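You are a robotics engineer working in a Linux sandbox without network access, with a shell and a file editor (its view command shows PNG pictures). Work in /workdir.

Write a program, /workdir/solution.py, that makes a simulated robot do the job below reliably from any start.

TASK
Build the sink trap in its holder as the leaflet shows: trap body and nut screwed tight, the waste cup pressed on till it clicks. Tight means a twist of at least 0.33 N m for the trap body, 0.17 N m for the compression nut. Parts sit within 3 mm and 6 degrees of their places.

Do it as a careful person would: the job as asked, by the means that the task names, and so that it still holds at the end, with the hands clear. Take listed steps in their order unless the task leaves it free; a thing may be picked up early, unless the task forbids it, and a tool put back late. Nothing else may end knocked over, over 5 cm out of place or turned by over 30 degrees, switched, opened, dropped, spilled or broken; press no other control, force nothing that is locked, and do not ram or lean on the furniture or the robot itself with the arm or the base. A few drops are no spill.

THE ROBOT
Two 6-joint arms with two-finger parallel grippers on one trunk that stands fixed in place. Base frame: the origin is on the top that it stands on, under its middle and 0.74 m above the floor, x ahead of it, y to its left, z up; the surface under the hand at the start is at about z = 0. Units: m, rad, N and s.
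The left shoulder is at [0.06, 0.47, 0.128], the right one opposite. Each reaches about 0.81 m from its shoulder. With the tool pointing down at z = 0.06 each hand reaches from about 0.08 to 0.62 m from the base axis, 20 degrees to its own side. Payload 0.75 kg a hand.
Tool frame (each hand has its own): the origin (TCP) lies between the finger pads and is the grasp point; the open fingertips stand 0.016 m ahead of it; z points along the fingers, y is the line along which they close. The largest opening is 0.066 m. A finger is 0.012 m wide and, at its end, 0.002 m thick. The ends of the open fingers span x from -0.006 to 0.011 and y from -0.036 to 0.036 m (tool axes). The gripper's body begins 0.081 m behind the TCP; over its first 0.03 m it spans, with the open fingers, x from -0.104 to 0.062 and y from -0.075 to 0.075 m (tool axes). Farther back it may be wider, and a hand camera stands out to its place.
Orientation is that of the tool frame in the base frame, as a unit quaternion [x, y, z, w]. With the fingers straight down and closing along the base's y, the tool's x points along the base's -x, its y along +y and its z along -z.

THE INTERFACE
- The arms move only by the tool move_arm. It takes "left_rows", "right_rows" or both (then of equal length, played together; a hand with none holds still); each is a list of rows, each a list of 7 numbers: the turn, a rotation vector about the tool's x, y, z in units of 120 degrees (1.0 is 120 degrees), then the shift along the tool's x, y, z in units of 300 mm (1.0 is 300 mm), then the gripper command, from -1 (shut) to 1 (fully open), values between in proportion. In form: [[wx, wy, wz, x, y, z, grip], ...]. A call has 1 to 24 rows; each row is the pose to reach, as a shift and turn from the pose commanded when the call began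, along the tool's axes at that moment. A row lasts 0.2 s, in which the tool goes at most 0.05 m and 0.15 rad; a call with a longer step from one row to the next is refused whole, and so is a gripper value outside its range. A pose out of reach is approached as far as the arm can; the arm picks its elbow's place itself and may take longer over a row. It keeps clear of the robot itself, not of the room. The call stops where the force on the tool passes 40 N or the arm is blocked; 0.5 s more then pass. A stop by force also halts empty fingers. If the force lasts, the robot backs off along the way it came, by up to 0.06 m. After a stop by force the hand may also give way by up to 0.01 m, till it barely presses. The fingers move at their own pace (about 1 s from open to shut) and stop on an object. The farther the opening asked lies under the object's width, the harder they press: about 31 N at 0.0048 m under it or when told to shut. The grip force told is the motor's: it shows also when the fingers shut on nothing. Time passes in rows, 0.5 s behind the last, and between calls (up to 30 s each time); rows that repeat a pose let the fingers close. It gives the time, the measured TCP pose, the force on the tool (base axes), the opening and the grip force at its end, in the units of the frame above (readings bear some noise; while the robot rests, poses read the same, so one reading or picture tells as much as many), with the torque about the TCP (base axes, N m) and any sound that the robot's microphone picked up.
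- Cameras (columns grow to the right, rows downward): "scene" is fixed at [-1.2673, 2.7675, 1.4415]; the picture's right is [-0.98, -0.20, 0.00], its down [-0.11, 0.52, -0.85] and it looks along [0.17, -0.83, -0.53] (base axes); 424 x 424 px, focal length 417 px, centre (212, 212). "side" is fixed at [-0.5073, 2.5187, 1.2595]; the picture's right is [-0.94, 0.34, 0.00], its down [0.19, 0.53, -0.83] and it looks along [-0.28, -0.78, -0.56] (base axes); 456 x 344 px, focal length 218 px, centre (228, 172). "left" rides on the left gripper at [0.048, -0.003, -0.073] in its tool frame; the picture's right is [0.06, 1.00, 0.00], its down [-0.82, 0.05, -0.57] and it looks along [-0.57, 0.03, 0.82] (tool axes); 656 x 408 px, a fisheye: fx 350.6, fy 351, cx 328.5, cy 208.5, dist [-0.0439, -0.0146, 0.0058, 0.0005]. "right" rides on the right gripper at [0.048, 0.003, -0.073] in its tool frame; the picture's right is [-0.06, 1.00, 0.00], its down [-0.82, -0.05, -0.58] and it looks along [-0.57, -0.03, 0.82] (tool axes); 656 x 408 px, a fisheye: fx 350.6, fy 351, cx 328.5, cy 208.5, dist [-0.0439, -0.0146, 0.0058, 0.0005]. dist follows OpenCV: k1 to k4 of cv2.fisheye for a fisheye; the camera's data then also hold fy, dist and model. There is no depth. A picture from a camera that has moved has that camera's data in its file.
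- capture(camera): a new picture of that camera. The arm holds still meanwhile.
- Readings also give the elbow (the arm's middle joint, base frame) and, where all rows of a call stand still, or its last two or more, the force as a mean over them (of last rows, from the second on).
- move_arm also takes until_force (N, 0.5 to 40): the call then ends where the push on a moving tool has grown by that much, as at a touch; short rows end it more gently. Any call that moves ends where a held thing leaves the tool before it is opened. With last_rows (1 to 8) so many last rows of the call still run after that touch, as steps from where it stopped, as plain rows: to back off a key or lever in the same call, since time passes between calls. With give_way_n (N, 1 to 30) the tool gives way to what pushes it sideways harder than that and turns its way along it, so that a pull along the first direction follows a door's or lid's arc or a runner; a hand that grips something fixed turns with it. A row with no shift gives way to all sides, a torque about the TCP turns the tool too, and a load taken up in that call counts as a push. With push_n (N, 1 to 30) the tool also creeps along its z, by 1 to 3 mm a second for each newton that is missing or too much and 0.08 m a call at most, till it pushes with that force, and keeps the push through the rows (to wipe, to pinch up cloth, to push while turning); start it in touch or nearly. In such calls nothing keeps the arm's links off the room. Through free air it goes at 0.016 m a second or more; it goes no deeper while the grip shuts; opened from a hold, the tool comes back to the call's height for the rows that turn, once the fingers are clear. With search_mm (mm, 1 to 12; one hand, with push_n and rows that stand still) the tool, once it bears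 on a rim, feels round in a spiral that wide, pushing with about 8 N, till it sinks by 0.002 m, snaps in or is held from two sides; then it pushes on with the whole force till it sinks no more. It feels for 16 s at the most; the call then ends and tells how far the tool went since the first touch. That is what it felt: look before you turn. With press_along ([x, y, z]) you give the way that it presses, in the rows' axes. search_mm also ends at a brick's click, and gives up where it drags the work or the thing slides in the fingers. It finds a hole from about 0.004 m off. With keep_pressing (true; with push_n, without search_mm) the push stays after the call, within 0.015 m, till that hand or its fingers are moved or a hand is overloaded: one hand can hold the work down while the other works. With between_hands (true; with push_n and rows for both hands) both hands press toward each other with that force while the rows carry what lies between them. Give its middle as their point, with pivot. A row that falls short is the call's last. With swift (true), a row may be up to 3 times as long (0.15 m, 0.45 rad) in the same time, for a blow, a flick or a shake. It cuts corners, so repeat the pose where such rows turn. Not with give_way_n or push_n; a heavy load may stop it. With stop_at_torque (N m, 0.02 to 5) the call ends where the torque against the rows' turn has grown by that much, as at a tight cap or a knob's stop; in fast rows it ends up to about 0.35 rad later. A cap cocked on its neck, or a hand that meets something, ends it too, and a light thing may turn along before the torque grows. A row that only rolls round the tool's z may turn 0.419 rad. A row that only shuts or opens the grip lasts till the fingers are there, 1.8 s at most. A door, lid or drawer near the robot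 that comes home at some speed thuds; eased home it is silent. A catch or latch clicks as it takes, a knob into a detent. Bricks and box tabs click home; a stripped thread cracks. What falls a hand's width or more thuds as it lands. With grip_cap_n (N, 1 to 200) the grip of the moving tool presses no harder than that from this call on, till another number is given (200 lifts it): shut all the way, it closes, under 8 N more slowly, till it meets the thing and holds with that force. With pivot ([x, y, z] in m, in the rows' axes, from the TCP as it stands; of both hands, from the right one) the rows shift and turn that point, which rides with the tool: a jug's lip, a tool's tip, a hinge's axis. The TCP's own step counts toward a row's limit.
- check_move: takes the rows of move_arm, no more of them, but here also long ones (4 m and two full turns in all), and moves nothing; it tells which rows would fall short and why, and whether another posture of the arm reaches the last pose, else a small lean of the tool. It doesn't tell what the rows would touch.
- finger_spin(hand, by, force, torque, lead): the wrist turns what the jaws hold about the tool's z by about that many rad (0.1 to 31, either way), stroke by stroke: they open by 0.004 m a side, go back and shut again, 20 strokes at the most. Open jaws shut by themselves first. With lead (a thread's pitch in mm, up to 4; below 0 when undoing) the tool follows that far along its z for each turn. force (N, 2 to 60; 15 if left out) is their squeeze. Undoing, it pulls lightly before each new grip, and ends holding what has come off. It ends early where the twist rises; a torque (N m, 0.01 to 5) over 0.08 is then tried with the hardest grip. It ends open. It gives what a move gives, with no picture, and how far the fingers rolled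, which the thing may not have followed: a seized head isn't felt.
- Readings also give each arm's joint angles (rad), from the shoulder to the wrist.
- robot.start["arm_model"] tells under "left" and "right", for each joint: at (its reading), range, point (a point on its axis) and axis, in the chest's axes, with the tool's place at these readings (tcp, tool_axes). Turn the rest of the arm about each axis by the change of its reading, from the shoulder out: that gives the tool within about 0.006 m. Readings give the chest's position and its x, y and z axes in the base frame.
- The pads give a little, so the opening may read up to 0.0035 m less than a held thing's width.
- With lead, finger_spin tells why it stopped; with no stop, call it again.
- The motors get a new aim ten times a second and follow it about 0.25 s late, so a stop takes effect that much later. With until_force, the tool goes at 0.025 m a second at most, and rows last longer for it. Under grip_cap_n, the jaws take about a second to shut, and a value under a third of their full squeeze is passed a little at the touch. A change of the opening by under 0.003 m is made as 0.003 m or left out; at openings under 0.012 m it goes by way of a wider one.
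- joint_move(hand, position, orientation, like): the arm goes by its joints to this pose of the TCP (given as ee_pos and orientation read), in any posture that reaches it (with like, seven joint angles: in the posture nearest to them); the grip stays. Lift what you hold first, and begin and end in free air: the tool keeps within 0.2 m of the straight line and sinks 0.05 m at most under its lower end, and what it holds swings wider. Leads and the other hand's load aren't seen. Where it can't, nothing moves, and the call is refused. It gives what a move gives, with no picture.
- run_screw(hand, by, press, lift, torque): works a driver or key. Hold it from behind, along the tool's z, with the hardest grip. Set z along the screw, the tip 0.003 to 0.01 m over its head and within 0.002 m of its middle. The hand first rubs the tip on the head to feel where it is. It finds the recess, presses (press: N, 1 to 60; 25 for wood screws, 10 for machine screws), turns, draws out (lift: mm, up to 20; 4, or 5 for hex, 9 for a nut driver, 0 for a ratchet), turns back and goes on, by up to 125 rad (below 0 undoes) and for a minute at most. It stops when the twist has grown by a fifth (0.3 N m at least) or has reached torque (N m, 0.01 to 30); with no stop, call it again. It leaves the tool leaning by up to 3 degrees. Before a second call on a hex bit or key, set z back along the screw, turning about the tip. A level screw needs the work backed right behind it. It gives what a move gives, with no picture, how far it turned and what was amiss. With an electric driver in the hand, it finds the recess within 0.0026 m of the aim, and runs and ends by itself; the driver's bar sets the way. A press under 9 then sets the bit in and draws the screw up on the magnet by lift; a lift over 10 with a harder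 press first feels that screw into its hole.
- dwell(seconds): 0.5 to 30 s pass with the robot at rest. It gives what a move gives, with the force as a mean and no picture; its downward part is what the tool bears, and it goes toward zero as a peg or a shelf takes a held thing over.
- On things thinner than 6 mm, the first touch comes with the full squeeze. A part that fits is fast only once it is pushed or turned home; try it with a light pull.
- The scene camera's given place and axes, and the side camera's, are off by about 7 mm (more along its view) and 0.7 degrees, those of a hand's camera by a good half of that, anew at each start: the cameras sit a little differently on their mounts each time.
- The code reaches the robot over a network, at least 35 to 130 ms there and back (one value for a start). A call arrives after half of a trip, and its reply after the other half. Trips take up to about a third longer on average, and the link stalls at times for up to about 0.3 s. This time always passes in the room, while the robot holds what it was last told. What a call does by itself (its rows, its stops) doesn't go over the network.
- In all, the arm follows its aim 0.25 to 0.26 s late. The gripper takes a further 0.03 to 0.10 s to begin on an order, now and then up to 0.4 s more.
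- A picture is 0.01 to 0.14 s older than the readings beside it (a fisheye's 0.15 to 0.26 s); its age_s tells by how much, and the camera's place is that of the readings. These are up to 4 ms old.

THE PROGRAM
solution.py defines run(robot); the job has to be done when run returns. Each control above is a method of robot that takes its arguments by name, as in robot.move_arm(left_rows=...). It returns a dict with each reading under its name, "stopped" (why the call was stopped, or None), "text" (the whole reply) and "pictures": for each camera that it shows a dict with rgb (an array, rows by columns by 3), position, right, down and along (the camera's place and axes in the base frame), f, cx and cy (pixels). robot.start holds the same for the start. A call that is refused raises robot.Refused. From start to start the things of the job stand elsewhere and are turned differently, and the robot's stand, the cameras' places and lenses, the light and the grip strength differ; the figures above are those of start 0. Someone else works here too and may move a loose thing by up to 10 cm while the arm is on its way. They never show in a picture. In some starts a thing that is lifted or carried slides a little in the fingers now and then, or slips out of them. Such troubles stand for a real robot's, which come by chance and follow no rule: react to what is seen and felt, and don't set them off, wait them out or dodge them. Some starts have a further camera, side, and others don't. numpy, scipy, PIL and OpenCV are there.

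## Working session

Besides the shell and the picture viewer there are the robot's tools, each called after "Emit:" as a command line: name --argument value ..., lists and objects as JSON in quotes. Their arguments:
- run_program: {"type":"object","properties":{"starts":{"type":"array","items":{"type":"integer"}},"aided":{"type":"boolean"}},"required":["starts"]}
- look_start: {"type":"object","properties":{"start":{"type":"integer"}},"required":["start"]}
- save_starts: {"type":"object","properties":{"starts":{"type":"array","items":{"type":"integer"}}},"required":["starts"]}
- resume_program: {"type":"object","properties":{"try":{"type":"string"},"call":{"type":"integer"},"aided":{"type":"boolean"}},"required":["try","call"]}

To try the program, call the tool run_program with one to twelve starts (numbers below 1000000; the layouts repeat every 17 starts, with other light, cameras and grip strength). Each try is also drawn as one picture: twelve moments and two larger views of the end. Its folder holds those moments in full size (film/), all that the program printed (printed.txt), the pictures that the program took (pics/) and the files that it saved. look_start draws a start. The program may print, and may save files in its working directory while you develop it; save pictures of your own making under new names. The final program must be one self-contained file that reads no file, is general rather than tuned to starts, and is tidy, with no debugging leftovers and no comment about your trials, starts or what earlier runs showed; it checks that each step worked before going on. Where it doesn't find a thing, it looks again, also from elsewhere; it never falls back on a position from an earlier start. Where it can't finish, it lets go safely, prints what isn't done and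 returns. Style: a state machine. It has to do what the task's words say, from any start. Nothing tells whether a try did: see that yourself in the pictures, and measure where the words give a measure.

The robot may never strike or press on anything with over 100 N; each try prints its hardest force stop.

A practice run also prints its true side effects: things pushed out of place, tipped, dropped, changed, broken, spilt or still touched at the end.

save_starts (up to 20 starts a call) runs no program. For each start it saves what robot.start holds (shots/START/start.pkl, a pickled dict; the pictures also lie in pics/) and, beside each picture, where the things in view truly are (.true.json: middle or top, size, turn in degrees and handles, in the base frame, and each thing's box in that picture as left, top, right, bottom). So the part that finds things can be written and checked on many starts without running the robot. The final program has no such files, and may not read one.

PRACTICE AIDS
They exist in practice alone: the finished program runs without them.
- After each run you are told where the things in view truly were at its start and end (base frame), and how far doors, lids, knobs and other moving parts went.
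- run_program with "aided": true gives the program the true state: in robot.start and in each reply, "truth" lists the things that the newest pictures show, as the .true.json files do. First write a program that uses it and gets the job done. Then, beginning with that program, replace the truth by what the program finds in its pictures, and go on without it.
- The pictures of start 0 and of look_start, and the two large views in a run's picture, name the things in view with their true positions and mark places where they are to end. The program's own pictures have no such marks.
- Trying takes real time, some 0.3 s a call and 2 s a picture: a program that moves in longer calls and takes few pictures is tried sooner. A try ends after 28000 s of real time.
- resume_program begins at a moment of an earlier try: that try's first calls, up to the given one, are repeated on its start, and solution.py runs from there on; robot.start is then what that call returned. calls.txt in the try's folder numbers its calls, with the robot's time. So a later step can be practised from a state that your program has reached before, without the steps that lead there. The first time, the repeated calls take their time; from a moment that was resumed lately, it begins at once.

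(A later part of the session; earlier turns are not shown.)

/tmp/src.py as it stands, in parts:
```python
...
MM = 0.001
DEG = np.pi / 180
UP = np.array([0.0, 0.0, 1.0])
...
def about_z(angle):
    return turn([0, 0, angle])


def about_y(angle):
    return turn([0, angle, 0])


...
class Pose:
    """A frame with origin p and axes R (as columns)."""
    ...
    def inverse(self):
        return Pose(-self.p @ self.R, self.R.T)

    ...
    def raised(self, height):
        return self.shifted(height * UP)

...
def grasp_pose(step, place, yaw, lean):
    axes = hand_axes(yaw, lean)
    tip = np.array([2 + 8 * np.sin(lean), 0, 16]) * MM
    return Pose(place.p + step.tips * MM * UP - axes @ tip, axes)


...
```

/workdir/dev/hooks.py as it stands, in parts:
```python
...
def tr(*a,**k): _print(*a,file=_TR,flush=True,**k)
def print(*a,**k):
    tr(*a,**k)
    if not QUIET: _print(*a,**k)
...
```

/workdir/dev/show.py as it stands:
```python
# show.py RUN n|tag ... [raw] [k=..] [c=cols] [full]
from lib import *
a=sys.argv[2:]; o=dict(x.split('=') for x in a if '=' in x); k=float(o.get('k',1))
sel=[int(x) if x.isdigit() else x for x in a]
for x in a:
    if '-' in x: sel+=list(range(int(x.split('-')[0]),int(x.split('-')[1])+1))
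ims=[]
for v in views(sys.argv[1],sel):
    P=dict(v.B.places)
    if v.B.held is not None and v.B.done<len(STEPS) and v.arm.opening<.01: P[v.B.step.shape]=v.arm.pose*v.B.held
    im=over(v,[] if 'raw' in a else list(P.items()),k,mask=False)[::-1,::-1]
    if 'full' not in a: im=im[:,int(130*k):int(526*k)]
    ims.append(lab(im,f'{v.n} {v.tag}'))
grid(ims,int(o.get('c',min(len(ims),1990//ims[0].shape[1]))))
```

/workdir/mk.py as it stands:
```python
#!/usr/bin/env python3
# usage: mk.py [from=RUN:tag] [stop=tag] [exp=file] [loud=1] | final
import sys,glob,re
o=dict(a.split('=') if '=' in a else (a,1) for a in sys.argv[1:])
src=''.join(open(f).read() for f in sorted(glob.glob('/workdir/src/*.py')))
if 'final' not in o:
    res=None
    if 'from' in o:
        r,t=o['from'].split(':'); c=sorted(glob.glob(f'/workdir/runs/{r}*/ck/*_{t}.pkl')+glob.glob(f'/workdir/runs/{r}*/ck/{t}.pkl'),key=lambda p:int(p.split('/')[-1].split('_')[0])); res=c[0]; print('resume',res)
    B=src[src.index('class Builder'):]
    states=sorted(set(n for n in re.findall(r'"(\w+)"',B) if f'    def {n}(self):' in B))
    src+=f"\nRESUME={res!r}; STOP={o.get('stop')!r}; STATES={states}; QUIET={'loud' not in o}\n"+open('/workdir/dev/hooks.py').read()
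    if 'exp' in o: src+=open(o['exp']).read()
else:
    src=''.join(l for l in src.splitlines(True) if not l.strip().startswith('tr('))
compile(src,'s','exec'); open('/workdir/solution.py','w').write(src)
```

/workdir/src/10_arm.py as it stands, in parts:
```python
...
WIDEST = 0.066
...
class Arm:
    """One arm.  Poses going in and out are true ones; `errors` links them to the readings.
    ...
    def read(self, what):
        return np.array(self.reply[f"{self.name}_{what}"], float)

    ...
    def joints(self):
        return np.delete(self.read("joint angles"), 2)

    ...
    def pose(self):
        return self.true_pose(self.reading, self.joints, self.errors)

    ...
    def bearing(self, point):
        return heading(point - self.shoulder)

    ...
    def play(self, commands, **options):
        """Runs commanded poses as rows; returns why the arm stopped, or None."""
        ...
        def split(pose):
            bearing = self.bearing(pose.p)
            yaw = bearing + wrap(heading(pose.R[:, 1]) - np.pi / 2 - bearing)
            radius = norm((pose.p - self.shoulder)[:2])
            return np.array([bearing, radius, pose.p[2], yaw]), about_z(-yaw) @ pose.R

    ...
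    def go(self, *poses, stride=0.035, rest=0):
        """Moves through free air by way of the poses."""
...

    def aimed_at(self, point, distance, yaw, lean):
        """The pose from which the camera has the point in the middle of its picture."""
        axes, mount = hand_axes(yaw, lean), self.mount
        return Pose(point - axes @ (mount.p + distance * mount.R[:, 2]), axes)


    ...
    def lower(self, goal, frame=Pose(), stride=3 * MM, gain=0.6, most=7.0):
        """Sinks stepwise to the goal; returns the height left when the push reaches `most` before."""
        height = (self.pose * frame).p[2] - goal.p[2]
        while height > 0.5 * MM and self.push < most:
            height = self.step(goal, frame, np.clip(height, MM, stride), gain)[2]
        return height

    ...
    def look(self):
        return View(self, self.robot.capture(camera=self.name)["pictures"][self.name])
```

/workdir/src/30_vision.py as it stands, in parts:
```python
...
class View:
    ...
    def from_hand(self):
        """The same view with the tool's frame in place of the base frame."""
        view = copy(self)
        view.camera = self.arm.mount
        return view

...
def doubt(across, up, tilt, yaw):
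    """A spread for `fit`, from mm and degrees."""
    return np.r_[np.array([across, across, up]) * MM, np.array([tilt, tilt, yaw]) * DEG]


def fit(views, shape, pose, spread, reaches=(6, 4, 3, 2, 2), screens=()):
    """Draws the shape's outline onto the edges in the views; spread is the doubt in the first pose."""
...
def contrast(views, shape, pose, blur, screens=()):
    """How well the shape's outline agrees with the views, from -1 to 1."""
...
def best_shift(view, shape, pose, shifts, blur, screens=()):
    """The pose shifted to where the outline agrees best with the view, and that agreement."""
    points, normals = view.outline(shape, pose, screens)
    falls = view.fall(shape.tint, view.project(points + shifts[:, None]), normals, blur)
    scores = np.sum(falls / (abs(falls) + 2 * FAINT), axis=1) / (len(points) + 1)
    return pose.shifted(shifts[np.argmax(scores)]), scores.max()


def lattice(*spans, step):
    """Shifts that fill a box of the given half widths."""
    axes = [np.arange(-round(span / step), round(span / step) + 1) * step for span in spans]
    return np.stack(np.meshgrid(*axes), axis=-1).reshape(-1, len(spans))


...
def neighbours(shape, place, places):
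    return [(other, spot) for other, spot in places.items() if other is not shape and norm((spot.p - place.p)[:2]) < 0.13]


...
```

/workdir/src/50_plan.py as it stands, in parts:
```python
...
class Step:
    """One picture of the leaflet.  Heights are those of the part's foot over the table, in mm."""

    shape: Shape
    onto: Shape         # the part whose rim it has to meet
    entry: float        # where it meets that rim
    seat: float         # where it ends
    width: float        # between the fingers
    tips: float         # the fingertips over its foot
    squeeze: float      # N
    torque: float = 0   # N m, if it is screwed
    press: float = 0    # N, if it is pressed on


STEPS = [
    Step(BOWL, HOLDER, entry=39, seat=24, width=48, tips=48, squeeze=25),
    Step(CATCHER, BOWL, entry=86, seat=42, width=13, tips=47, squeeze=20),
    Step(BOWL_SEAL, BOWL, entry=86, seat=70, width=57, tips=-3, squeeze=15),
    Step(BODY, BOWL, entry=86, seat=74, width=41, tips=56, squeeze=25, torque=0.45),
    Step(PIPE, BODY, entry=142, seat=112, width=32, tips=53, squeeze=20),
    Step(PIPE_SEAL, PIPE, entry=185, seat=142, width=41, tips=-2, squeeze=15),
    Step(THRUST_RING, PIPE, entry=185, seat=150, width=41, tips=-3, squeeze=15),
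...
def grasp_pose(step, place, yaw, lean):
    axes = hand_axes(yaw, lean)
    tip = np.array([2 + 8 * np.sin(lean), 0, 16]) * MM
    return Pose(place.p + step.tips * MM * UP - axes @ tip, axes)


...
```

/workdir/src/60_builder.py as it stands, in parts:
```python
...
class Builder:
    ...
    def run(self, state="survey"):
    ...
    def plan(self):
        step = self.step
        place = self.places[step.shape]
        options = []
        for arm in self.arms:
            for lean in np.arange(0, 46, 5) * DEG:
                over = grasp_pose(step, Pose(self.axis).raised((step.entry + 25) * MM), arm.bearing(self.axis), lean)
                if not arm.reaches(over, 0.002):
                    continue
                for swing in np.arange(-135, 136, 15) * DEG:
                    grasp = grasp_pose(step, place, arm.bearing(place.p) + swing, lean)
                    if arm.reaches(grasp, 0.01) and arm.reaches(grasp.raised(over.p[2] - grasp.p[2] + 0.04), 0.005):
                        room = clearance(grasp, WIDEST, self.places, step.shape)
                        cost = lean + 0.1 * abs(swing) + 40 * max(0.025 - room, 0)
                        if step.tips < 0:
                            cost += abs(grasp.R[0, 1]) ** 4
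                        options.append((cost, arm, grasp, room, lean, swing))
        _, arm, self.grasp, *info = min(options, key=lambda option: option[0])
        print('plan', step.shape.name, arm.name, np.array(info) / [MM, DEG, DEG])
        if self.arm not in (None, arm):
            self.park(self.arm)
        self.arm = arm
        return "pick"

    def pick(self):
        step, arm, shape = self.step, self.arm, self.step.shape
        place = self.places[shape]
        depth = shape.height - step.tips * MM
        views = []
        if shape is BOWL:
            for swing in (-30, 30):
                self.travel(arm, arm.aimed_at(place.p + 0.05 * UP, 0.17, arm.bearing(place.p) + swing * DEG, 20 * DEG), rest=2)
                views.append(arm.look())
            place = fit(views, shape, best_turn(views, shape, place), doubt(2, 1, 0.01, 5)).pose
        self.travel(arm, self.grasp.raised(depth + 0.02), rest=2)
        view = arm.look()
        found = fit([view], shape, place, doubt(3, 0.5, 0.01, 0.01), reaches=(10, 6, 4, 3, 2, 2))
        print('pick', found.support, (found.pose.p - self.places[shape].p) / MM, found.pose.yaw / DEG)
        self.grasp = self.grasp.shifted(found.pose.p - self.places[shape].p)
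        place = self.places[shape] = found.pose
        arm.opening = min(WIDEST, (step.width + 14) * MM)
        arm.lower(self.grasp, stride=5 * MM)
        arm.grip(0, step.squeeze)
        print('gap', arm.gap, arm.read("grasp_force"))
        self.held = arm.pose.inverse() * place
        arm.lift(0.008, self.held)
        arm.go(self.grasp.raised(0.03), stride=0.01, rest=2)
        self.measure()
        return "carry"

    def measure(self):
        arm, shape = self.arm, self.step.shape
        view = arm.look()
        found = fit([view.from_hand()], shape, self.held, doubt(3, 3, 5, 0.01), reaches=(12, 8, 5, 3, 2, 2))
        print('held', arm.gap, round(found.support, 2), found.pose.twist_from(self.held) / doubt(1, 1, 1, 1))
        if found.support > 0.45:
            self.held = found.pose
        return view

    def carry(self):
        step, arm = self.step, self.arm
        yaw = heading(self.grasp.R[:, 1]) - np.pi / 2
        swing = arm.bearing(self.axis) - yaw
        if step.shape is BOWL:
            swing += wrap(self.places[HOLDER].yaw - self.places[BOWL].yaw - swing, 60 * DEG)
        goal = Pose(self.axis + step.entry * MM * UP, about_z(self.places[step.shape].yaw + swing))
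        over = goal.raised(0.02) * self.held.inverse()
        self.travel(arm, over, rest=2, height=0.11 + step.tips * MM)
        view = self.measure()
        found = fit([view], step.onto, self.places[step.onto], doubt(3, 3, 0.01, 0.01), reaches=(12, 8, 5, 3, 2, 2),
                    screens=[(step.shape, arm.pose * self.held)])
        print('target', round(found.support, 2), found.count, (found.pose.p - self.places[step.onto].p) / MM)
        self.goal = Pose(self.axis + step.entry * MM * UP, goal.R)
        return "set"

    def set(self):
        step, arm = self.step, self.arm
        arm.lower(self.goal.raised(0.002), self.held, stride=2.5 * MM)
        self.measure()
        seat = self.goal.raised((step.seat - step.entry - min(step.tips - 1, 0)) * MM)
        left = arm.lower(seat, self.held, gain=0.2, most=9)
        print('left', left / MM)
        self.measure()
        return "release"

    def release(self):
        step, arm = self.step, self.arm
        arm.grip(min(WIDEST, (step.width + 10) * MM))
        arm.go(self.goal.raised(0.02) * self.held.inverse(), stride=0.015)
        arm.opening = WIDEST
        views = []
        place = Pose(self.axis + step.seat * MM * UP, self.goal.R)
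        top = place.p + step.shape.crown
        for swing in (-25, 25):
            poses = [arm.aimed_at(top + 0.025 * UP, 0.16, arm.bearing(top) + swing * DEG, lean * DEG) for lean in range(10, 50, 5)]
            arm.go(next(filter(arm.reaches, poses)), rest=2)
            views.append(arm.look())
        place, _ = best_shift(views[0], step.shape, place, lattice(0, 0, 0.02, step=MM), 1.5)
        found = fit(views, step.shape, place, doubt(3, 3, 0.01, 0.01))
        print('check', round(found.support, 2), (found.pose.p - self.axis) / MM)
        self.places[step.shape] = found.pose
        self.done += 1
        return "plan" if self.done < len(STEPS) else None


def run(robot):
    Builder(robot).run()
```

```bash
cd /workdir && cut -c1-140 runs/013_start0/trace.txt; head -3 runs/013_start0/calls.txt | cut -c1-200;  tail -2 runs/013_start0/calls.txt | cut -c1-200; cd dev; python3 show.py 013 140-300 raw
```

```text
== 2pick call 133 t 0
   view 135 [('p bowl', [0.346, 0.061], [0.025, 0.087], 0, -168.0), ('l seal', [0.298, 0.268], [0.012, 0.017], 0, -81.0)]
pick 0.808575203420472 [ 0.83 -0.02 -0.32] -3.2176772696897603e-06
      s 136 [ 0.4 -0.9 26.8] [-0.2 -0.5  0. ] [0.7 0.1 2.3]
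      s 137 [-0.2 -0.9 22.2] [-0.3 -0.3 -0. ] [-0.6 -0.4  2.4]
      s 138 [-0.  -0.9 18.1] [-0.2 -0.3 -0. ] [ 2.  -0.9  3.9]
      s 139 [ 0.2 -1.2 12.6] [-0.1  0.  -0.1] [ 1.8 -1.1  3.7]
      s 140 [-0.2 -0.7  6.9] [-0.  -0.  -0.1] [-0.2 -1.   4.1]
      s 141 [0.4 0.3 1.9] [ 0. -0. -0.] [ 1.  -1.   3.1]
      s 142 [0.3 0.1 0. ] [ 0. -0. -0.] [ 1.3 -2.1  3.1]
gap 0.0561 14.0
      s 144 [-0.4  0.6 -4.2] [ 0.1 -0.1  0.1] [ 1.6 -1.2 -4. ]
      s 145 [-0.5  0.1 -1.9] [-0.1 -0.1 -0.2] [-1.3  0.5 -4.2]
      s 146 [0.5 1.1 0.6] [0.1 0.  0.3] [ 1.6 -1.1 -4.8]
   #147 move_arm: stopped in row 3 (left hand): the held thing left the tool; the commanded pose is now the measured one
stopped in row 3 (left hand): the held thing left the tool; the commanded pose is now the measured one
== 2plan call 148 t 198.3
plan bowl seal left [23.57  0.   15.  ]
== 2pick call 148 t 198.3
   view 150 [('p bowl', [0.346, 0.061], [0.025, 0.087], 0, -168.0), ('l seal', [0.296, 0.268], [0.012, 0.017], 0, -68.0)]
pick 0.7692247917425659 [-1.26 -0.12 -0.17] -1.020657521066327e-06
      s 151 [ 0.6  0.9 19. ] [0.3 0.2 0.2] [ 1.  -0.4  3.9]
      s 152 [ 0.1 -0.4 14. ] [ 0.1  0.1 -0.1] [ 1.8 -0.8  2.9]
      s 153 [ 0.1 -0.3  9. ] [ 0.1  0.1 -0.2] [ 0.7 -0.4  3.4]
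      s 154 [ 0.  -0.3  4.3] [ 0.   0.2 -0.2] [ 0.5 -0.7  2.9]
      s 155 [ 0.2 -0.4 -0.2] [ 0.1  0.3 -0.1] [ 0.6 -0.7  3.4]
gap 0.0545 15.0
      s 157 [-1.1  1.3 -7.3] [ 0.3  0.3 -0. ] [ 0.6 -1.  -4.8]
      s 158 [-1.   0.4 -3.7] [-0.   0.1  0.4] [-0.9  0.1 -6.7]
      s 159 [-0.6  0.7 -3. ] [0.1 0.1 0.2] [ 0.7 -1.6 -7.6]
      s 160 [-0.5  0.9 -1.6] [0.2 0.2 0. ] [ 0.6 -1.  -8.8]
      s 161 [-0.4  0.7  1.1] [ 0.2  0.2 -0.1] [ 0.7 -0.4 -7.8]
   view 163 [('p bowl', [0.346, 0.061], [0.025, 0.087], 0, -168.0), ('l seal', [0.294, 0.269], [0.025, 0.042], 9, -60.0)]
held 0.0469 0.15 [-2.72 -0.91  3.11 -4.21  2.35 -0.01]
== 2carry call 163 t 210.9
   #164 move_arm: stopped in row 1 (left hand): the held thing left the tool; the commanded pose is now the measured one
stopped in row 1 (left hand): the held thing left the tool; the commanded pose is now the measured one
== 2plan call 165 t 214.3
plan bowl seal left [22.97  0.   15.  ]
== 2pick call 165 t 214.3
   view 167 [('p bowl', [0.346, 0.061], [0.025, 0.087], 0, -168.0), ('l seal', [0.295, 0.268], [0.012, 0.017], 0, -60.0)]
pick 0.8116090167847793 [-0.91 -0.17  0.13] -1.1095034539137066e-06
      s 168 [ 1.2  0.  26.2] [-0.1 -0.3 -0.2] [-0.2 -0.8  2.1]
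      s 169 [ 1.  -0.  21.3] [-0.1 -0.3  0. ] [ 0.7 -0.2  3.6]
      s 170 [ 0.3  0.1 16.3] [-0.2 -0.4  0.2] [ 0.3 -0.1  2.6]
      s 171 [-0.1 -0.6 10.7] [ 0.1  0.2 -0.3] [ 1.4 -0.4  3.8]
      s 172 [-0.3 -0.5  5.9] [-0.2 -0.1  0.4] [ 1.3 -0.2  3.3]
      s 173 [-0.6 -0.1  1.2] [0.  0.1 0. ] [ 0.8 -1.3  3.1]
      s 174 [-0.5 -0.1 -0.7] [0.  0.2 0. ] [-1.3 -0.4  3. ]
gap 0.0559 13.3
      s 176 [-0.2  0.3 -6.8] [ 0.   0.  -0.1] [ 0.9 -1.5  0.4]
      s 177 [-1.5  0.7 -4.9] [0.2 0.3 0.2] [-0.4 -0.8 -7. ]
      s 178 [-0.9  0.5 -3.1] [-0.1  0.3  0.2] [ 0.5 -1.8 -8.6]
      s 179 [-1.1  0.5 -1.7] [0.  0.2 0.2] [-0.7  0.  -8.3]
      s 180 [-0.6  0.2  0.1] [0.1 0.4 0. ] [-0.8 -0.2 -8.3]
   view 182 [('p bowl', [0.346, 0.061], [0.025, 0.087], 0, -168.0), ('l seal', [0.291, 0.272], [0.013, 0.025], 5, -66.0)]
held 0.0396 0.16 [-1.27 -0.21  5.65 -1.19 -1.68  0.  ]
== 2carry call 182 t 229.0
   #183 move_arm: stopped in row 1 (left hand): the held thing left the tool; the commanded pose is now the measured one
stopped in row 1 (left hand): the held thing left the tool; the commanded pose is now the measured one
1 1.4 s move_arm
2 3.4 s move_arm
3 4.5 s move_arm
183 230.3 s move_arm
184 232.0 s move_arm
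```

View /tmp/a.png

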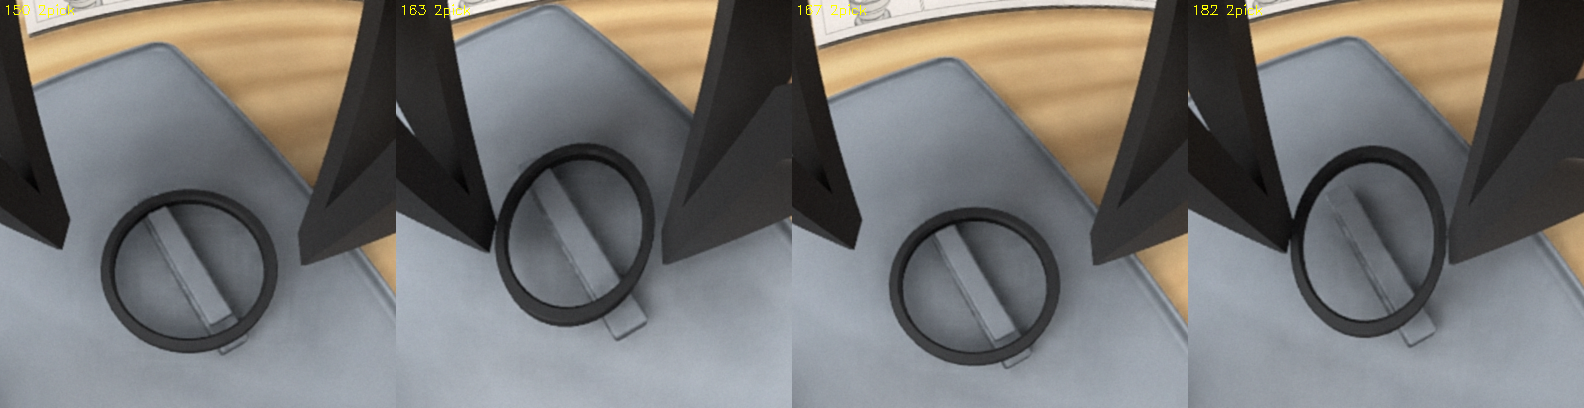

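```bash
cd /workdir && sed -i 's/cost += abs(grasp.R\[0, 1\]) \*\* 4/cost += abs(grasp.R[0, 1]) ** 2/' src/60_builder.py && cat > dev/e2.py <<'E'
def experiment(B,rb):
    grip=Arm.grip
    def g2(a,o,f=200):
        if o==0 and B.step.tips<0: o=.0555; f=200
        grip(a,o,f)
    Arm.grip=g2
    step=Arm.step
    def s2(a,*r,**k):
        e=step(a,*r,**k)
        if a.opening==.0555: tr('        g',a.gap,a.read('grasp_force'))
        return e
    Arm.step=s2
    B.run('plan')
E
./mk.py from=011:2pick stop=3release exp=dev/e2.py
```

```text
resume /workdir/runs/011_start0/ck/133_2pick.pkl
```

Emit:
resume_program --try "011_start0" --call 133 --aided true

```text
start 0: the program ran to its end; ended at 216 s after 33 calls; force stops 0; side effects: none; picture: runs/014_start0/film.png
truly, at the start (base frame, m): trap holder middle [0.346, 0.06, 0.02], turned 132.0 degrees; trap bowl middle [0.364, 0.4, 0.035], turned -81.0 degrees; sediment catcher middle [0.382, 0.281, 0.034], turned -81.0 degrees; bowl seal middle [0.298, 0.268, 0.015], turned -81.0 degrees; inlet pipe middle [0.385, -0.15, 0.041], turned -90.0 degrees; pipe seal middle [0.3, -0.15, 0.016], turned -90.0 degrees; thrust ring middle [0.22, -0.15, 0.015], turned -90.0 degrees; strainer basket middle [0.307, -0.26, 0.02], turned -90.0 degrees; trap body middle [0.249, 0.405, 0.038], turned 146.0 degrees; compression nut middle [0.23, -0.26, 0.018], turned -90.0 degrees; waste cup middle [0.385, -0.26, 0.024], turned -90.0 degrees; grey parts tray middle [0.299, 0.329, 0.008], turned -81.0 degrees; black parts tray middle [0.305, -0.215, 0.008], turned -90.0 degrees; sink trap leaflet middle [0.598, 0.107, 0.133], turned -94.0 degrees
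truly, at the end (base frame, m): trap holder middle [0.346, 0.06, 0.02], turned 132.0 degrees; trap bowl middle [0.346, 0.061, 0.056], turned -168.0 degrees; sediment catcher middle [0.346, 0.061, 0.071], turned -45.0 degrees; bowl seal middle [0.297, 0.268, 0.015], turned -81.0 degrees; inlet pipe middle [0.385, -0.15, 0.041], turned -90.0 degrees; thrust ring middle [0.22, -0.15, 0.015], turned -90.0 degrees; strainer basket middle [0.307, -0.26, 0.02], turned -90.0 degrees; trap body middle [0.249, 0.405, 0.038], turned 146.0 degrees; compression nut middle [0.23, -0.26, 0.018], turned -90.0 degrees; waste cup middle [0.385, -0.26, 0.024], turned -90.0 degrees; grey parts tray middle [0.299, 0.329, 0.008], turned -81.0 degrees; black parts tray middle [0.305, -0.215, 0.008], turned -90.0 degrees; yellow t-shirt middle [0.398, -0.525, 0.036], its own corners (two of the hem, then the upper outer ends) [[0.363, -0.469, 0.006], [0.377, -0.509, 0.006], [0.348, -0.604, 0.009], [0.491, -0.488, 0.005]], the middle of its top edge [0.444, -0.605, 0.013], 25% lying open; washing basket middle [0.41, -0.518, 0.038], turned -180.0 degrees; sink trap leaflet middle [0.598, 0.107, 0.133], turned -94.0 degrees
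END 2pick 166
```

```bash
cd /workdir && cut -c1-140 runs/014_start0/trace.txt | sed -z 's/\n        g/ g/g' | awk '!/^      s/ || / g /' | head -70; cd dev; python3 show.py 014 140-300 raw
```

```text
== 2plan call 133 t 0
plan bowl seal left [  26.07    0.   -135.  ]
== 2pick call 133 t 0
   view 136 [('p bowl', [0.346, 0.061], [0.025, 0.087], 0, -168.0), ('l seal', [0.298, 0.268], [0.012, 0.017], 0, -81.0)]
pick 0.751231116190928 [ 0.19 -0.21 -0.56] -3.9611519976181415e-06
gap 0.0566 6.5
   #145 move_arm: stopped in row 1 (left hand): the held thing left the tool; the commanded pose is now the measured one
stopped in row 1 (left hand): the held thing left the tool; the commanded pose is now the measured one
== 2plan call 146 t 197.4
plan bowl seal left [  26.36    0.   -135.  ]
== 2pick call 146 t 197.4
   view 148 [('p bowl', [0.346, 0.061], [0.025, 0.087], 0, -168.0), ('l seal', [0.297, 0.268], [0.012, 0.017], 0, -82.0)]
pick 0.693548810059495 [-0.56  0.17  0.03] -6.153864575886153e-06
gap 0.0566 6.7
   #155 move_arm: stopped in row 1 (left hand): the held thing left the tool; the commanded pose is now the measured one
stopped in row 1 (left hand): the held thing left the tool; the commanded pose is now the measured one
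== 2plan call 156 t 207.3
plan bowl seal left [  25.89    0.   -135.  ]
== 2pick call 156 t 207.3
   view 158 [('p bowl', [0.346, 0.061], [0.025, 0.087], 0, -168.0), ('l seal', [0.296, 0.269], [0.012, 0.017], 0, -81.0)]
pick 0.6940825632047923 [-0.47  0.41 -0.03] -4.9126986359212e-06
gap 0.0564 8.3
   #165 move_arm: stopped in row 1 (left hand): the held thing left the tool; the commanded pose is now the measured one
stopped in row 1 (left hand): the held thing left the tool; the commanded pose is now the measured one
```

View /tmp/a.png

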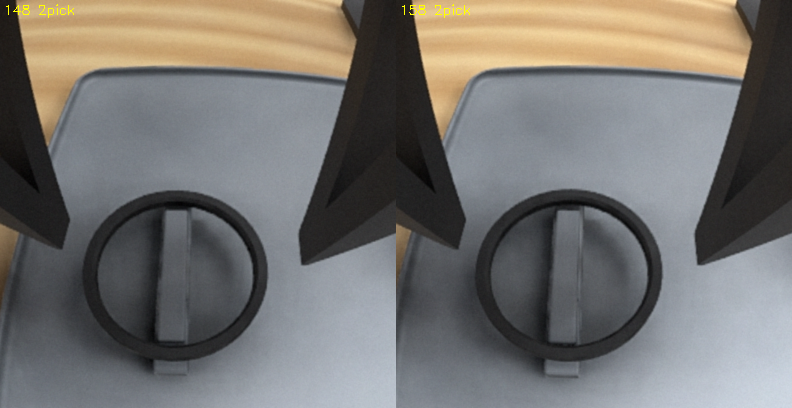

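```bash
cd /workdir && python3 - <<'E'
s=open('/workdir/src/50_plan.py').read()
s=s.replace('''    torque: float = 0 ''','''    wall: float = 0     # the radius at which a rubber ring is pinched
    torque: float = 0 ''')
s=s.replace("width=57, tips=-3, squeeze=15","width=4, tips=2, squeeze=15, wall=26.3")
s=s.replace("width=41, tips=-2, squeeze=15","width=4, tips=4, squeeze=15, wall=18.2")
s=s.replace("np.sin(lean), 0, 16]","np.sin(lean), side * step.wall, 16]").replace("yaw, lean):","yaw, lean, side=1):")
s=s.replace("entry=39, seat=24","entry=39, seat=25").replace("entry=86, seat=42","entry=86, seat=41").replace("entry=86","entry=87")
open('/workdir/src/50_plan.py','w').write(s)
s=open('/workdir/src/60_builder.py').read()
s=s.replace("if step.tips < 0:","if step.wall:").replace("abs(grasp.R[0, 1]) ** 2","abs(grasp.R[0, 1]) ** 4")
s=s.replace("(step.width + 14) * MM","(step.width + 10) * MM")
s=s.replace("seat = self.goal.raised((step.seat - step.entry - min(step.tips - 1, 0)) * MM)","seat = self.goal.raised((-step.tips if step.wall else step.seat - step.entry - min(step.tips - 1, 0)) * MM)")
s=s.replace('''        arm.opening = WIDEST
        views = []''','''        arm.go(arm.pose.raised(0.015))
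        arm.opening = WIDEST
        views = []''')
open('/workdir/src/60_builder.py','w').write(s)
s=open('/workdir/src/10_arm.py').read()
s=s.replace("np.clip(height, MM, stride)","np.clip(0.7 * height, 0.7 * MM, stride)")
open('/workdir/src/10_arm.py','w').write(s)
E
./mk.py from=011:2plan stop=3release
```

```text
resume /workdir/runs/011_start0/ck/133_2plan.pkl
```

Emit:
resume_program --try "011_start0" --call 133 --aided true

```text
start 0: the program ran to its end; ended at 241 s after 66 calls; force stops 0; side effects: trap body is still touched; picture: runs/015_start0/film.png
truly, at the start (base frame, m): trap holder middle [0.346, 0.06, 0.02], turned 132.0 degrees; trap bowl middle [0.364, 0.4, 0.035], turned -81.0 degrees; sediment catcher middle [0.382, 0.281, 0.034], turned -81.0 degrees; bowl seal middle [0.298, 0.268, 0.015], turned -81.0 degrees; inlet pipe middle [0.385, -0.15, 0.041], turned -90.0 degrees; pipe seal middle [0.3, -0.15, 0.016], turned -90.0 degrees; thrust ring middle [0.22, -0.15, 0.015], turned -90.0 degrees; strainer basket middle [0.307, -0.26, 0.02], turned -90.0 degrees; trap body middle [0.249, 0.405, 0.038], turned 146.0 degrees; compression nut middle [0.23, -0.26, 0.018], turned -90.0 degrees; waste cup middle [0.385, -0.26, 0.024], turned -90.0 degrees; grey parts tray middle [0.299, 0.329, 0.008], turned -81.0 degrees; black parts tray middle [0.305, -0.215, 0.008], turned -90.0 degrees; sink trap leaflet middle [0.598, 0.107, 0.133], turned -94.0 degrees
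truly, at the end (base frame, m): trap holder middle [0.346, 0.06, 0.02], turned 132.0 degrees; trap bowl middle [0.346, 0.061, 0.056], turned -169.0 degrees; bowl seal middle [0.345, 0.061, 0.073], turned -134.0 degrees; inlet pipe middle [0.385, -0.15, 0.041], turned -90.0 degrees; thrust ring middle [0.22, -0.15, 0.015], turned -90.0 degrees; strainer basket middle [0.307, -0.26, 0.02], turned -90.0 degrees; trap body middle [0.345, 0.065, 0.122], turned 111.0 degrees; compression nut middle [0.23, -0.26, 0.018], turned -90.0 degrees; waste cup middle [0.385, -0.26, 0.024], turned -90.0 degrees; black parts tray middle [0.305, -0.215, 0.008], turned -90.0 degrees; sink trap leaflet middle [0.598, 0.107, 0.133], turned -94.0 degrees; yellow t-shirt middle [0.398, -0.525, 0.036], its own corners (two of the hem, then the upper outer ends) [[0.363, -0.469, 0.006], [0.377, -0.509, 0.006], [0.348, -0.604, 0.009], [0.491, -0.488, 0.005]], the middle of its top edge [0.444, -0.605, 0.013], 25% lying open; washing basket middle [0.41, -0.518, 0.038], turned -180.0 degrees; grey parts tray middle [0.299, 0.329, 0.008], turned -82.0 degrees
END 3release 199
```

```bash
cd /workdir && cat > t.sh <<'E'
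#!/bin/bash
# t.sh RUN [keep last n step lines] : trace with runs of step lines cut
python3 - "$@" <<'P'
import sys,glob
n=int(sys.argv[2]) if len(sys.argv)>2 else 1
for f in sorted(glob.glob(f'/workdir/runs/{sys.argv[1]}*/trace.txt')):
    buf=[]
    for l in list(open(f))+['']:
        if l.startswith('      s '): buf.append(l.strip()); continue
        for b in buf[-n:] if n else []: print('  ',' '.join(b.split()))
        buf=[]; print(l.rstrip()[:330].replace(', ',',').replace('0.','.'))
P
E
chmod +x t.sh; ./t.sh 015 3; cd dev; python3 show.py 015 140-400 raw
```

```text
== 2plan call 133 t 0
plan bowl seal left [32.41  .   3.  ]
== 2pick call 133 t 0
   view 135 [('p bowl',[.346,.061],[.025,.087],0,-168.0),('l seal',[.298,.268],[.012,.017],0,-81.0)]
pick .7998012325260623 [ .63  .07 -.33] -2.068951863927474e-06
   s 140 [0.3 0. 2.4] [-0.1 -0.1 -0. ] [ 1.1 -1.2 3.7]
   s 141 [0.1 0.2 0.8] [-0.1 -0.2 0. ] [ 1.2 -0.6 3.4]
   s 142 [-0.4 0.6 -0.5] [ 0. -0. 0.] [ 0.2 -1. 2.6]
gap .0035 16.6
   s 145 [-0.7 1. -4. ] [ 0.2 0.1 -0. ] [ 0.1 -0.5 -6.7]
   s 146 [ 0.2 0.5 -0.9] [ 0.2 0.1 -0.1] [ 0.6 -0.3 -6. ]
   s 147 [ 0.4 -0.1 1.3] [ 0.2 0.1 -0.1] [ 0.3 -0.5 -4.9]
   view 149 [('p bowl',[.346,.061],[.025,.087],0,-168.0),('l seal',[.294,.27],[.037,.044],1,-78.0)]
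held .0034 .78 [ .76 -.05  .46 -.66 -.65 -.  ]
== 2carry call 149 t 196.1
   view 151 [('p bowl',[.346,.061],[.025,.087],0,-168.0),('l seal',[.344,.062],[.108,.114],1,-123.0)]
held .0035 .67 [ .05 -.   -.06  .07  .32 -.  ]
target .77 122 [ .41  .47 -.53]
== 2set call 151 t 198.9
   s 158 [-0.5 0.1 3.4] [-0. 0. -0.1] [ 4.3 -7.7 2.8]
   s 159 [1.3 1. 1.1] [-0.1 0.1 0.2] [ 1.5 -2.2 3.9]
   s 160 [ 1.1 1.3 -1. ] [0. 0.1 0.3] [ 1.7 -2.4 3.6]
   view 161 [('p bowl',[.346,.061],[.025,.087],0,-168.0),('l seal',[.346,.061],[.088,.094],1,-123.0)]
held .0035 .71 [-.03  .09  .26 -.59 -.37 -.  ]
   s 162 [1. 1.3 0.8] [ 0.3 -0.4 0.1] [0.3 0.1 2.3]
   s 163 [1.2 0.8 0.1] [ 0.1 -0.6 0.1] [ 0.7 -1.4 4.8]
left .1406605793327076
   view 164 [('p bowl',[.346,.061],[.025,.087],0,-168.0),('l seal',[.346,.06],[.085,.092],1,-124.0)]
held .0035 .72 [ .03 -.03 -.05  .05  .53  .  ]
== 2release call 164 t 207.4
   view 169 [('p bowl',[.346,.061],[.025,.087],0,-169.0),('l seal',[.345,.061],[.071,.076],0,-134.0)]
   view 171 [('p bowl',[.346,.061],[.025,.087],0,-169.0),('l seal',[.345,.061],[.071,.076],0,-134.0)]
check .41 [-.3   1.21 7.66]
== 3plan call 171 t 214.8
plan trap body left [124.43   .     .  ]
== 3pick call 171 t 214.8
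   view 173 [('p bowl',[.346,.061],[.025,.087],0,-169.0),('p body',[.249,.405],[.004,.072],0,146.0)]
pick .582010697811269 [ .18  .3  -.11] 139.25448841600965
   s 179 [ 0.4 -0.3 5.8] [-0.1 0. 0.2] [ 1.2 -0.4 4.2]
   s 180 [0. 0.1 1.4] [-0.1 0. 0.2] [ 0. -0.1 3. ]
   s 181 [-0.2 0.2 0.1] [-0. 0.1 -0. ] [0.8 0.1 2.8]
gap .0389 23.3
   s 184 [-0.5 -0. -3.6] [-0. -0.1 -0.3] [-1.2 0.8 -4.3]
   s 185 [-0.1 -0. -1.5] [-0. -0. -0.3] [-0.1 -1.1 -5.8]
   s 186 [0.7 1.1 0.6] [ 0.1 -0.1 0.1] [-0.3 -1.1 -6.1]
   view 188 [('p bowl',[.346,.061],[.025,.087],0,-169.0),('p body',[.246,.405],[.029,.098],1,146.0)]
held .0389 .5 [-.12  .17 -.15  .06  .06  .  ]
== 3carry call 188 t 231.3
   view 190 [('p bowl',[.346,.061],[.025,.087],0,-169.0),('p body',[.342,.067],[.092,.17],7,111.0)]
held .0389 .11 [ .45  2.95  .58 -2.82  .65  .  ]
target .39 50 [.16 .75 .14]
== 3set call 190 t 235.5
   s 193 [ 1.3 -0.4 12.3] [0. 0.1 0. ] [ 5.1 -6.8 1.4]
   s 194 [ 1.1 -0.2 9. ] [-0.2 0.1 0.1] [ 8.4 -11. 5.4]
   s 195 [ 1.5 -0.3 8.9] [-0.5 -0.3 0.1] [ 8.1 -12. 7.3]
   view 196 [('p bowl',[.346,.061],[.025,.087],0,-169.0),('p body',[.345,.065],[.083,.162],8,111.0)]
held .0389 .14 [ 1.46  3.33  1.43 -3.24  1.29 -.  ]
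   s 197 [ 1.8 -0.7 24. ] [-0.7 -0.5 0.2] [ 7.2 -9.8 7.1]
   s 198 [ 1.9 -0.6 24. ] [-0.7 -0.6 0.1] [ 7.3 -9. 10.2]
left 23.961242105392216
   view 199 [('p bowl',[.346,.061],[.025,.087],0,-169.0),('p body',[.345,.065],[.082,.162],7,111.0)]
held .0389 .15 [ 2.17  2.83  1.16 -2.74  2.   -.  ]
== 3release call 199 t 241.2
```

View /tmp/a.png

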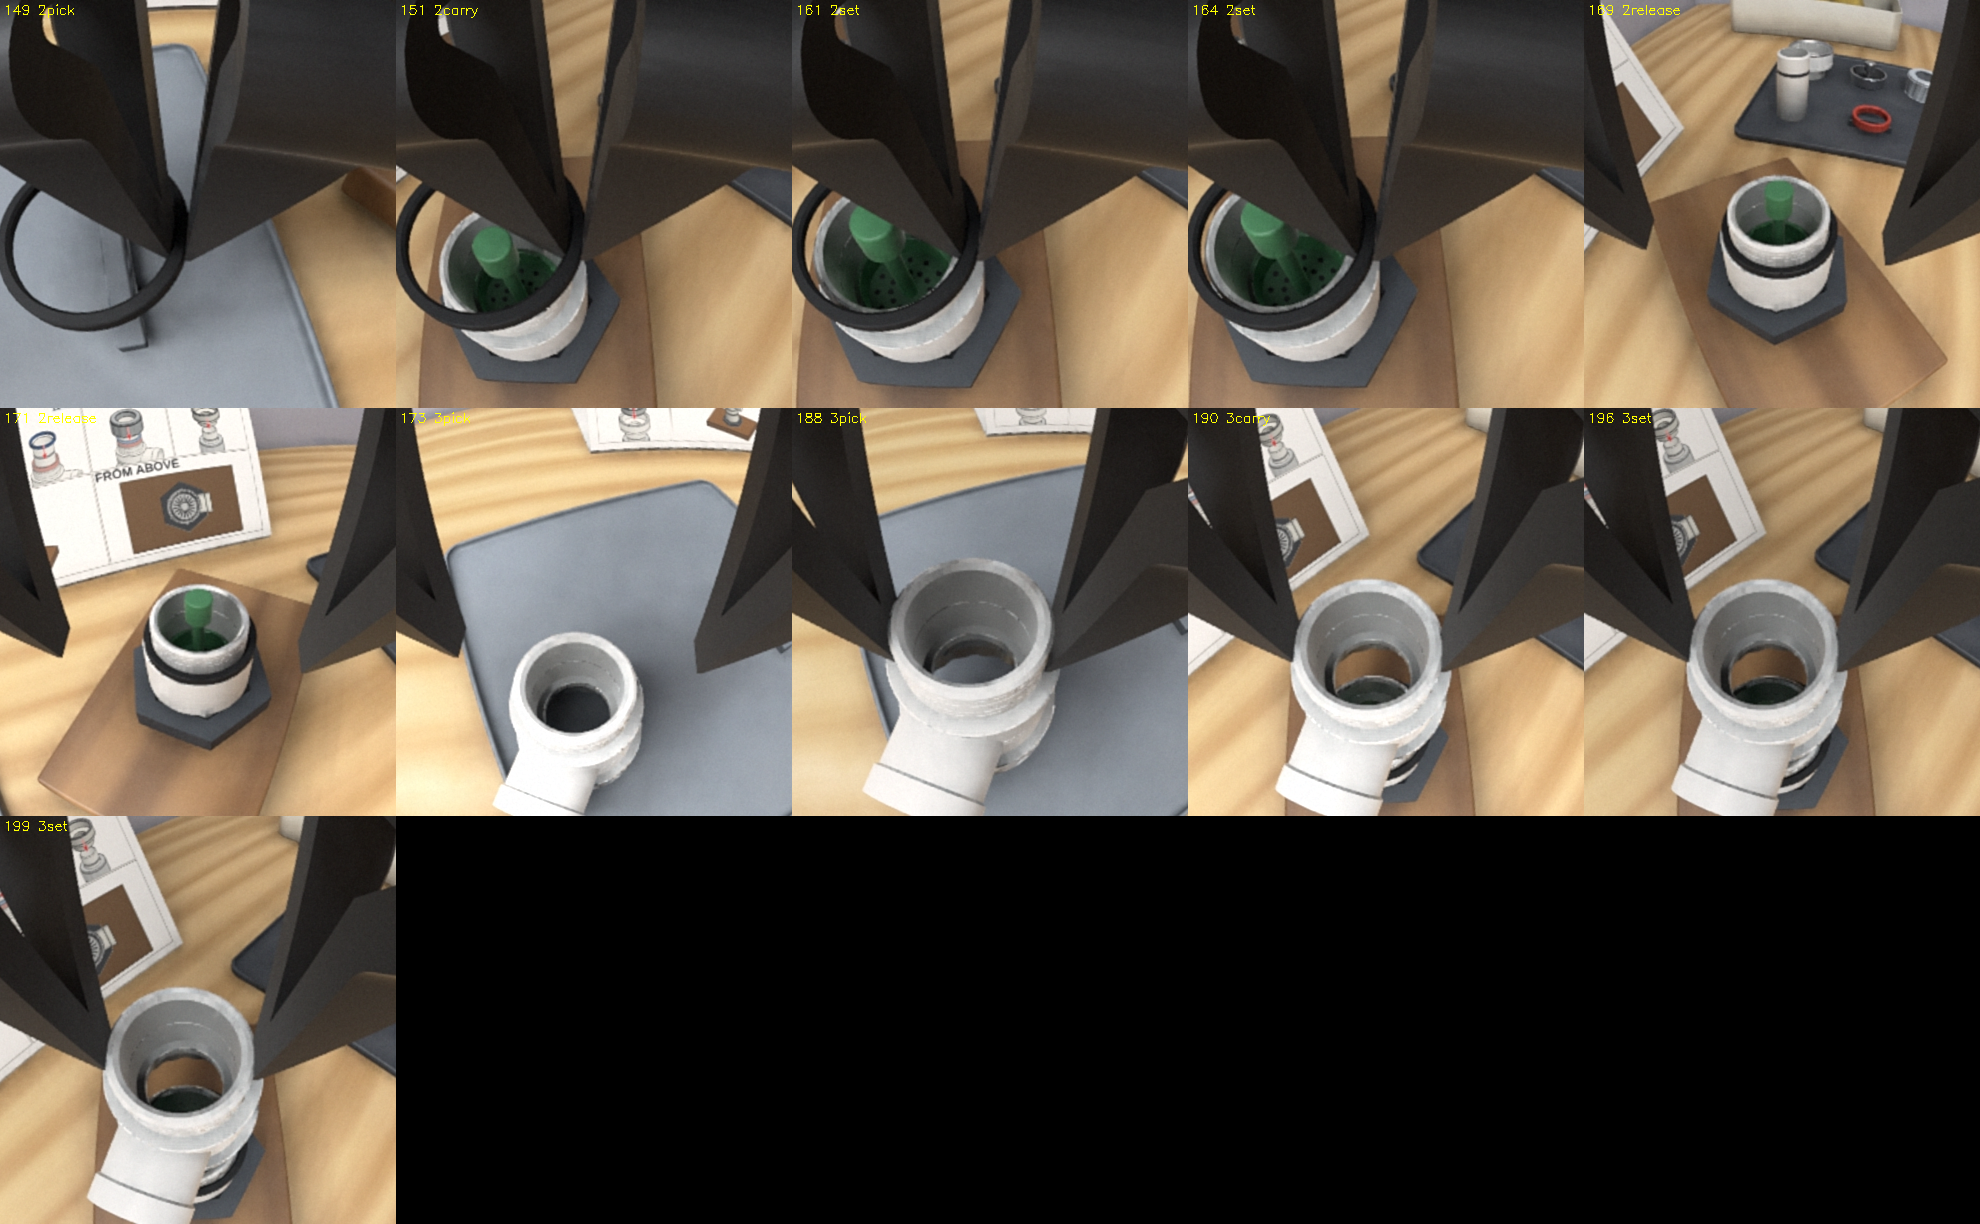

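```bash
cd /workdir && python3 - <<'E'
s=open('/workdir/src/30_vision.py').read()
s+='''

def find_in_hand(view, shape, expected):
    """The best fit in the tool's frame of a part that may have slid or swung between the pads."""
    view, spread = view.from_hand(), doubt(3, 3, 5, 0.01)
    fits = [fit([view], shape, expected, spread, (8, 5, 3, 2, 2))]
    if fits[0].support < 0.55:
        pad = Pose([0, 0, 0.012])
        shifts = lattice(8 * MM, 0, 10 * MM, step=0.7 * MM) + 6 * MM * UP
        guesses = [best_shift(view, shape, pad * Pose(R=about_y(angle)) * pad.inverse() * expected, shifts, 2)
                   for angle in np.arange(-24, 25, 6) * DEG]
        for pose, _ in sorted(guesses, key=lambda guess: -guess[1])[:3]:
            fits.append(fit([view], shape, pose, spread, (8, 5, 3, 2, 2)))
    return max(fits, key=lambda found: found.support)
'''
open('/workdir/src/30_vision.py','w').write(s)
s=open('/workdir/src/60_builder.py').read()
s=s.replace("fit([view.from_hand()], shape, self.held, doubt(3, 3, 5, 0.01), reaches=(12, 8, 5, 3, 2, 2))","find_in_hand(view, shape, self.held)").replace("found.support > 0.45","found.support > 0.3")
s=s.replace('''        place, _ = best_shift(views[0], step.shape, place, lattice(0, 0, 0.02, step=MM), 1.5)
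        found = fit(views, step.shape, place, doubt(3, 3, 0.01, 0.01))
''','''        screens = neighbours(step.shape, place, self.places)
        place = max((place.raised(rise * MM) for rise in range(-10, 20, 2)), key=lambda pose: contrast(views, step.shape, pose, 2, screens))
        found = fit(views, step.shape, place, doubt(3, 3, 0.01, 0.01), screens=screens)
''')
s=s.replace("over = goal.raised(0.02)","over = goal.raised(0.025)")
open('/workdir/src/60_builder.py','w').write(s)
E
cat > dev/e3.py <<'E'
def experiment(B,rb):
    B.carry(); B.set(); a=B.arm
    def st(t): tr(t,'z %.1f'%(a.pose.p[2]/MM),'q5 %.0f'%(a.joints[5]/DEG),a.read('wrist_force'),a.read('wrist_torque'),a.gap)
    st('set'); a.grip(.052); a.look()
    b=a.bearing(B.axis); P=Pose(B.axis).raised(.082)
    g=lambda y:grasp_pose(B.step,P,b+y*DEG,0)*Pose([.002,0,0])
    a.go(g(0).raised(.02),g(90).raised(.02)); a.lower(g(90))
    for k in range(5):
        a.grip(0,30); stop=None
        for i in range(6):
            stop=a.play([a.command*Pose(R=about_z(j*10*DEG)) for j in (1,2,3)],stop_at_torque=.3); st('turn')
            if stop or abs(a.read('wrist_torque')[2])>.35: stop=1; break
        a.look(); a.grip(.052)
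        if stop: break
        a.play([a.command*Pose(R=about_z(-j*20*DEG)) for j in range(1,10)])
    a.look()
E
./mk.py from=015:3carry exp=dev/e3.py
```

```text
resume /workdir/runs/015_start0/ck/188_3carry.pkl
```

Emit:
resume_program --try "015_start0" --call 188 --aided true

```text
start 0: the program ran to its end; ended at 318 s after 81 calls; force stops 0; side effects: none; picture: runs/016_start0/film.png
truly, at the start (base frame, m): trap holder middle [0.346, 0.06, 0.02], turned 132.0 degrees; trap bowl middle [0.364, 0.4, 0.035], turned -81.0 degrees; sediment catcher middle [0.382, 0.281, 0.034], turned -81.0 degrees; bowl seal middle [0.298, 0.268, 0.015], turned -81.0 degrees; inlet pipe middle [0.385, -0.15, 0.041], turned -90.0 degrees; pipe seal middle [0.3, -0.15, 0.016], turned -90.0 degrees; thrust ring middle [0.22, -0.15, 0.015], turned -90.0 degrees; strainer basket middle [0.307, -0.26, 0.02], turned -90.0 degrees; trap body middle [0.249, 0.405, 0.038], turned 146.0 degrees; compression nut middle [0.23, -0.26, 0.018], turned -90.0 degrees; waste cup middle [0.385, -0.26, 0.024], turned -90.0 degrees; grey parts tray middle [0.299, 0.329, 0.008], turned -81.0 degrees; black parts tray middle [0.305, -0.215, 0.008], turned -90.0 degrees; sink trap leaflet middle [0.598, 0.107, 0.133], turned -94.0 degrees
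truly, at the end (base frame, m): trap holder middle [0.346, 0.06, 0.02], turned 132.0 degrees; trap bowl middle [0.346, 0.06, 0.056], turned -171.0 degrees; sediment catcher middle [0.345, 0.06, 0.071], turned -48.0 degrees; bowl seal middle [0.345, 0.06, 0.074], turned -136.0 degrees; inlet pipe middle [0.385, -0.15, 0.041], turned -90.0 degrees; pipe seal middle [0.3, -0.15, 0.016], turned -90.0 degrees; thrust ring middle [0.22, -0.15, 0.015], turned -90.0 degrees; strainer basket middle [0.307, -0.26, 0.02], turned -90.0 degrees; trap body middle [0.35, 0.052, 0.11], turned -63.0 degrees; compression nut middle [0.23, -0.26, 0.018], turned -90.0 degrees; waste cup middle [0.385, -0.26, 0.024], turned -90.0 degrees; black parts tray middle [0.305, -0.215, 0.008], turned -90.0 degrees; sink trap leaflet middle [0.598, 0.107, 0.133], turned -94.0 degrees; yellow t-shirt middle [0.398, -0.525, 0.036], its own corners (two of the hem, then the upper outer ends) [[0.363, -0.469, 0.006], [0.377, -0.509, 0.006], [0.348, -0.604, 0.009], [0.491, -0.488, 0.005]], the middle of its top edge [0.444, -0.605, 0.013], 25% lying open; washing basket middle [0.41, -0.518, 0.038], turned -180.0 degrees; grey parts tray middle [0.299, 0.329, 0.008], turned -82.0 degrees
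END 3set 269
```

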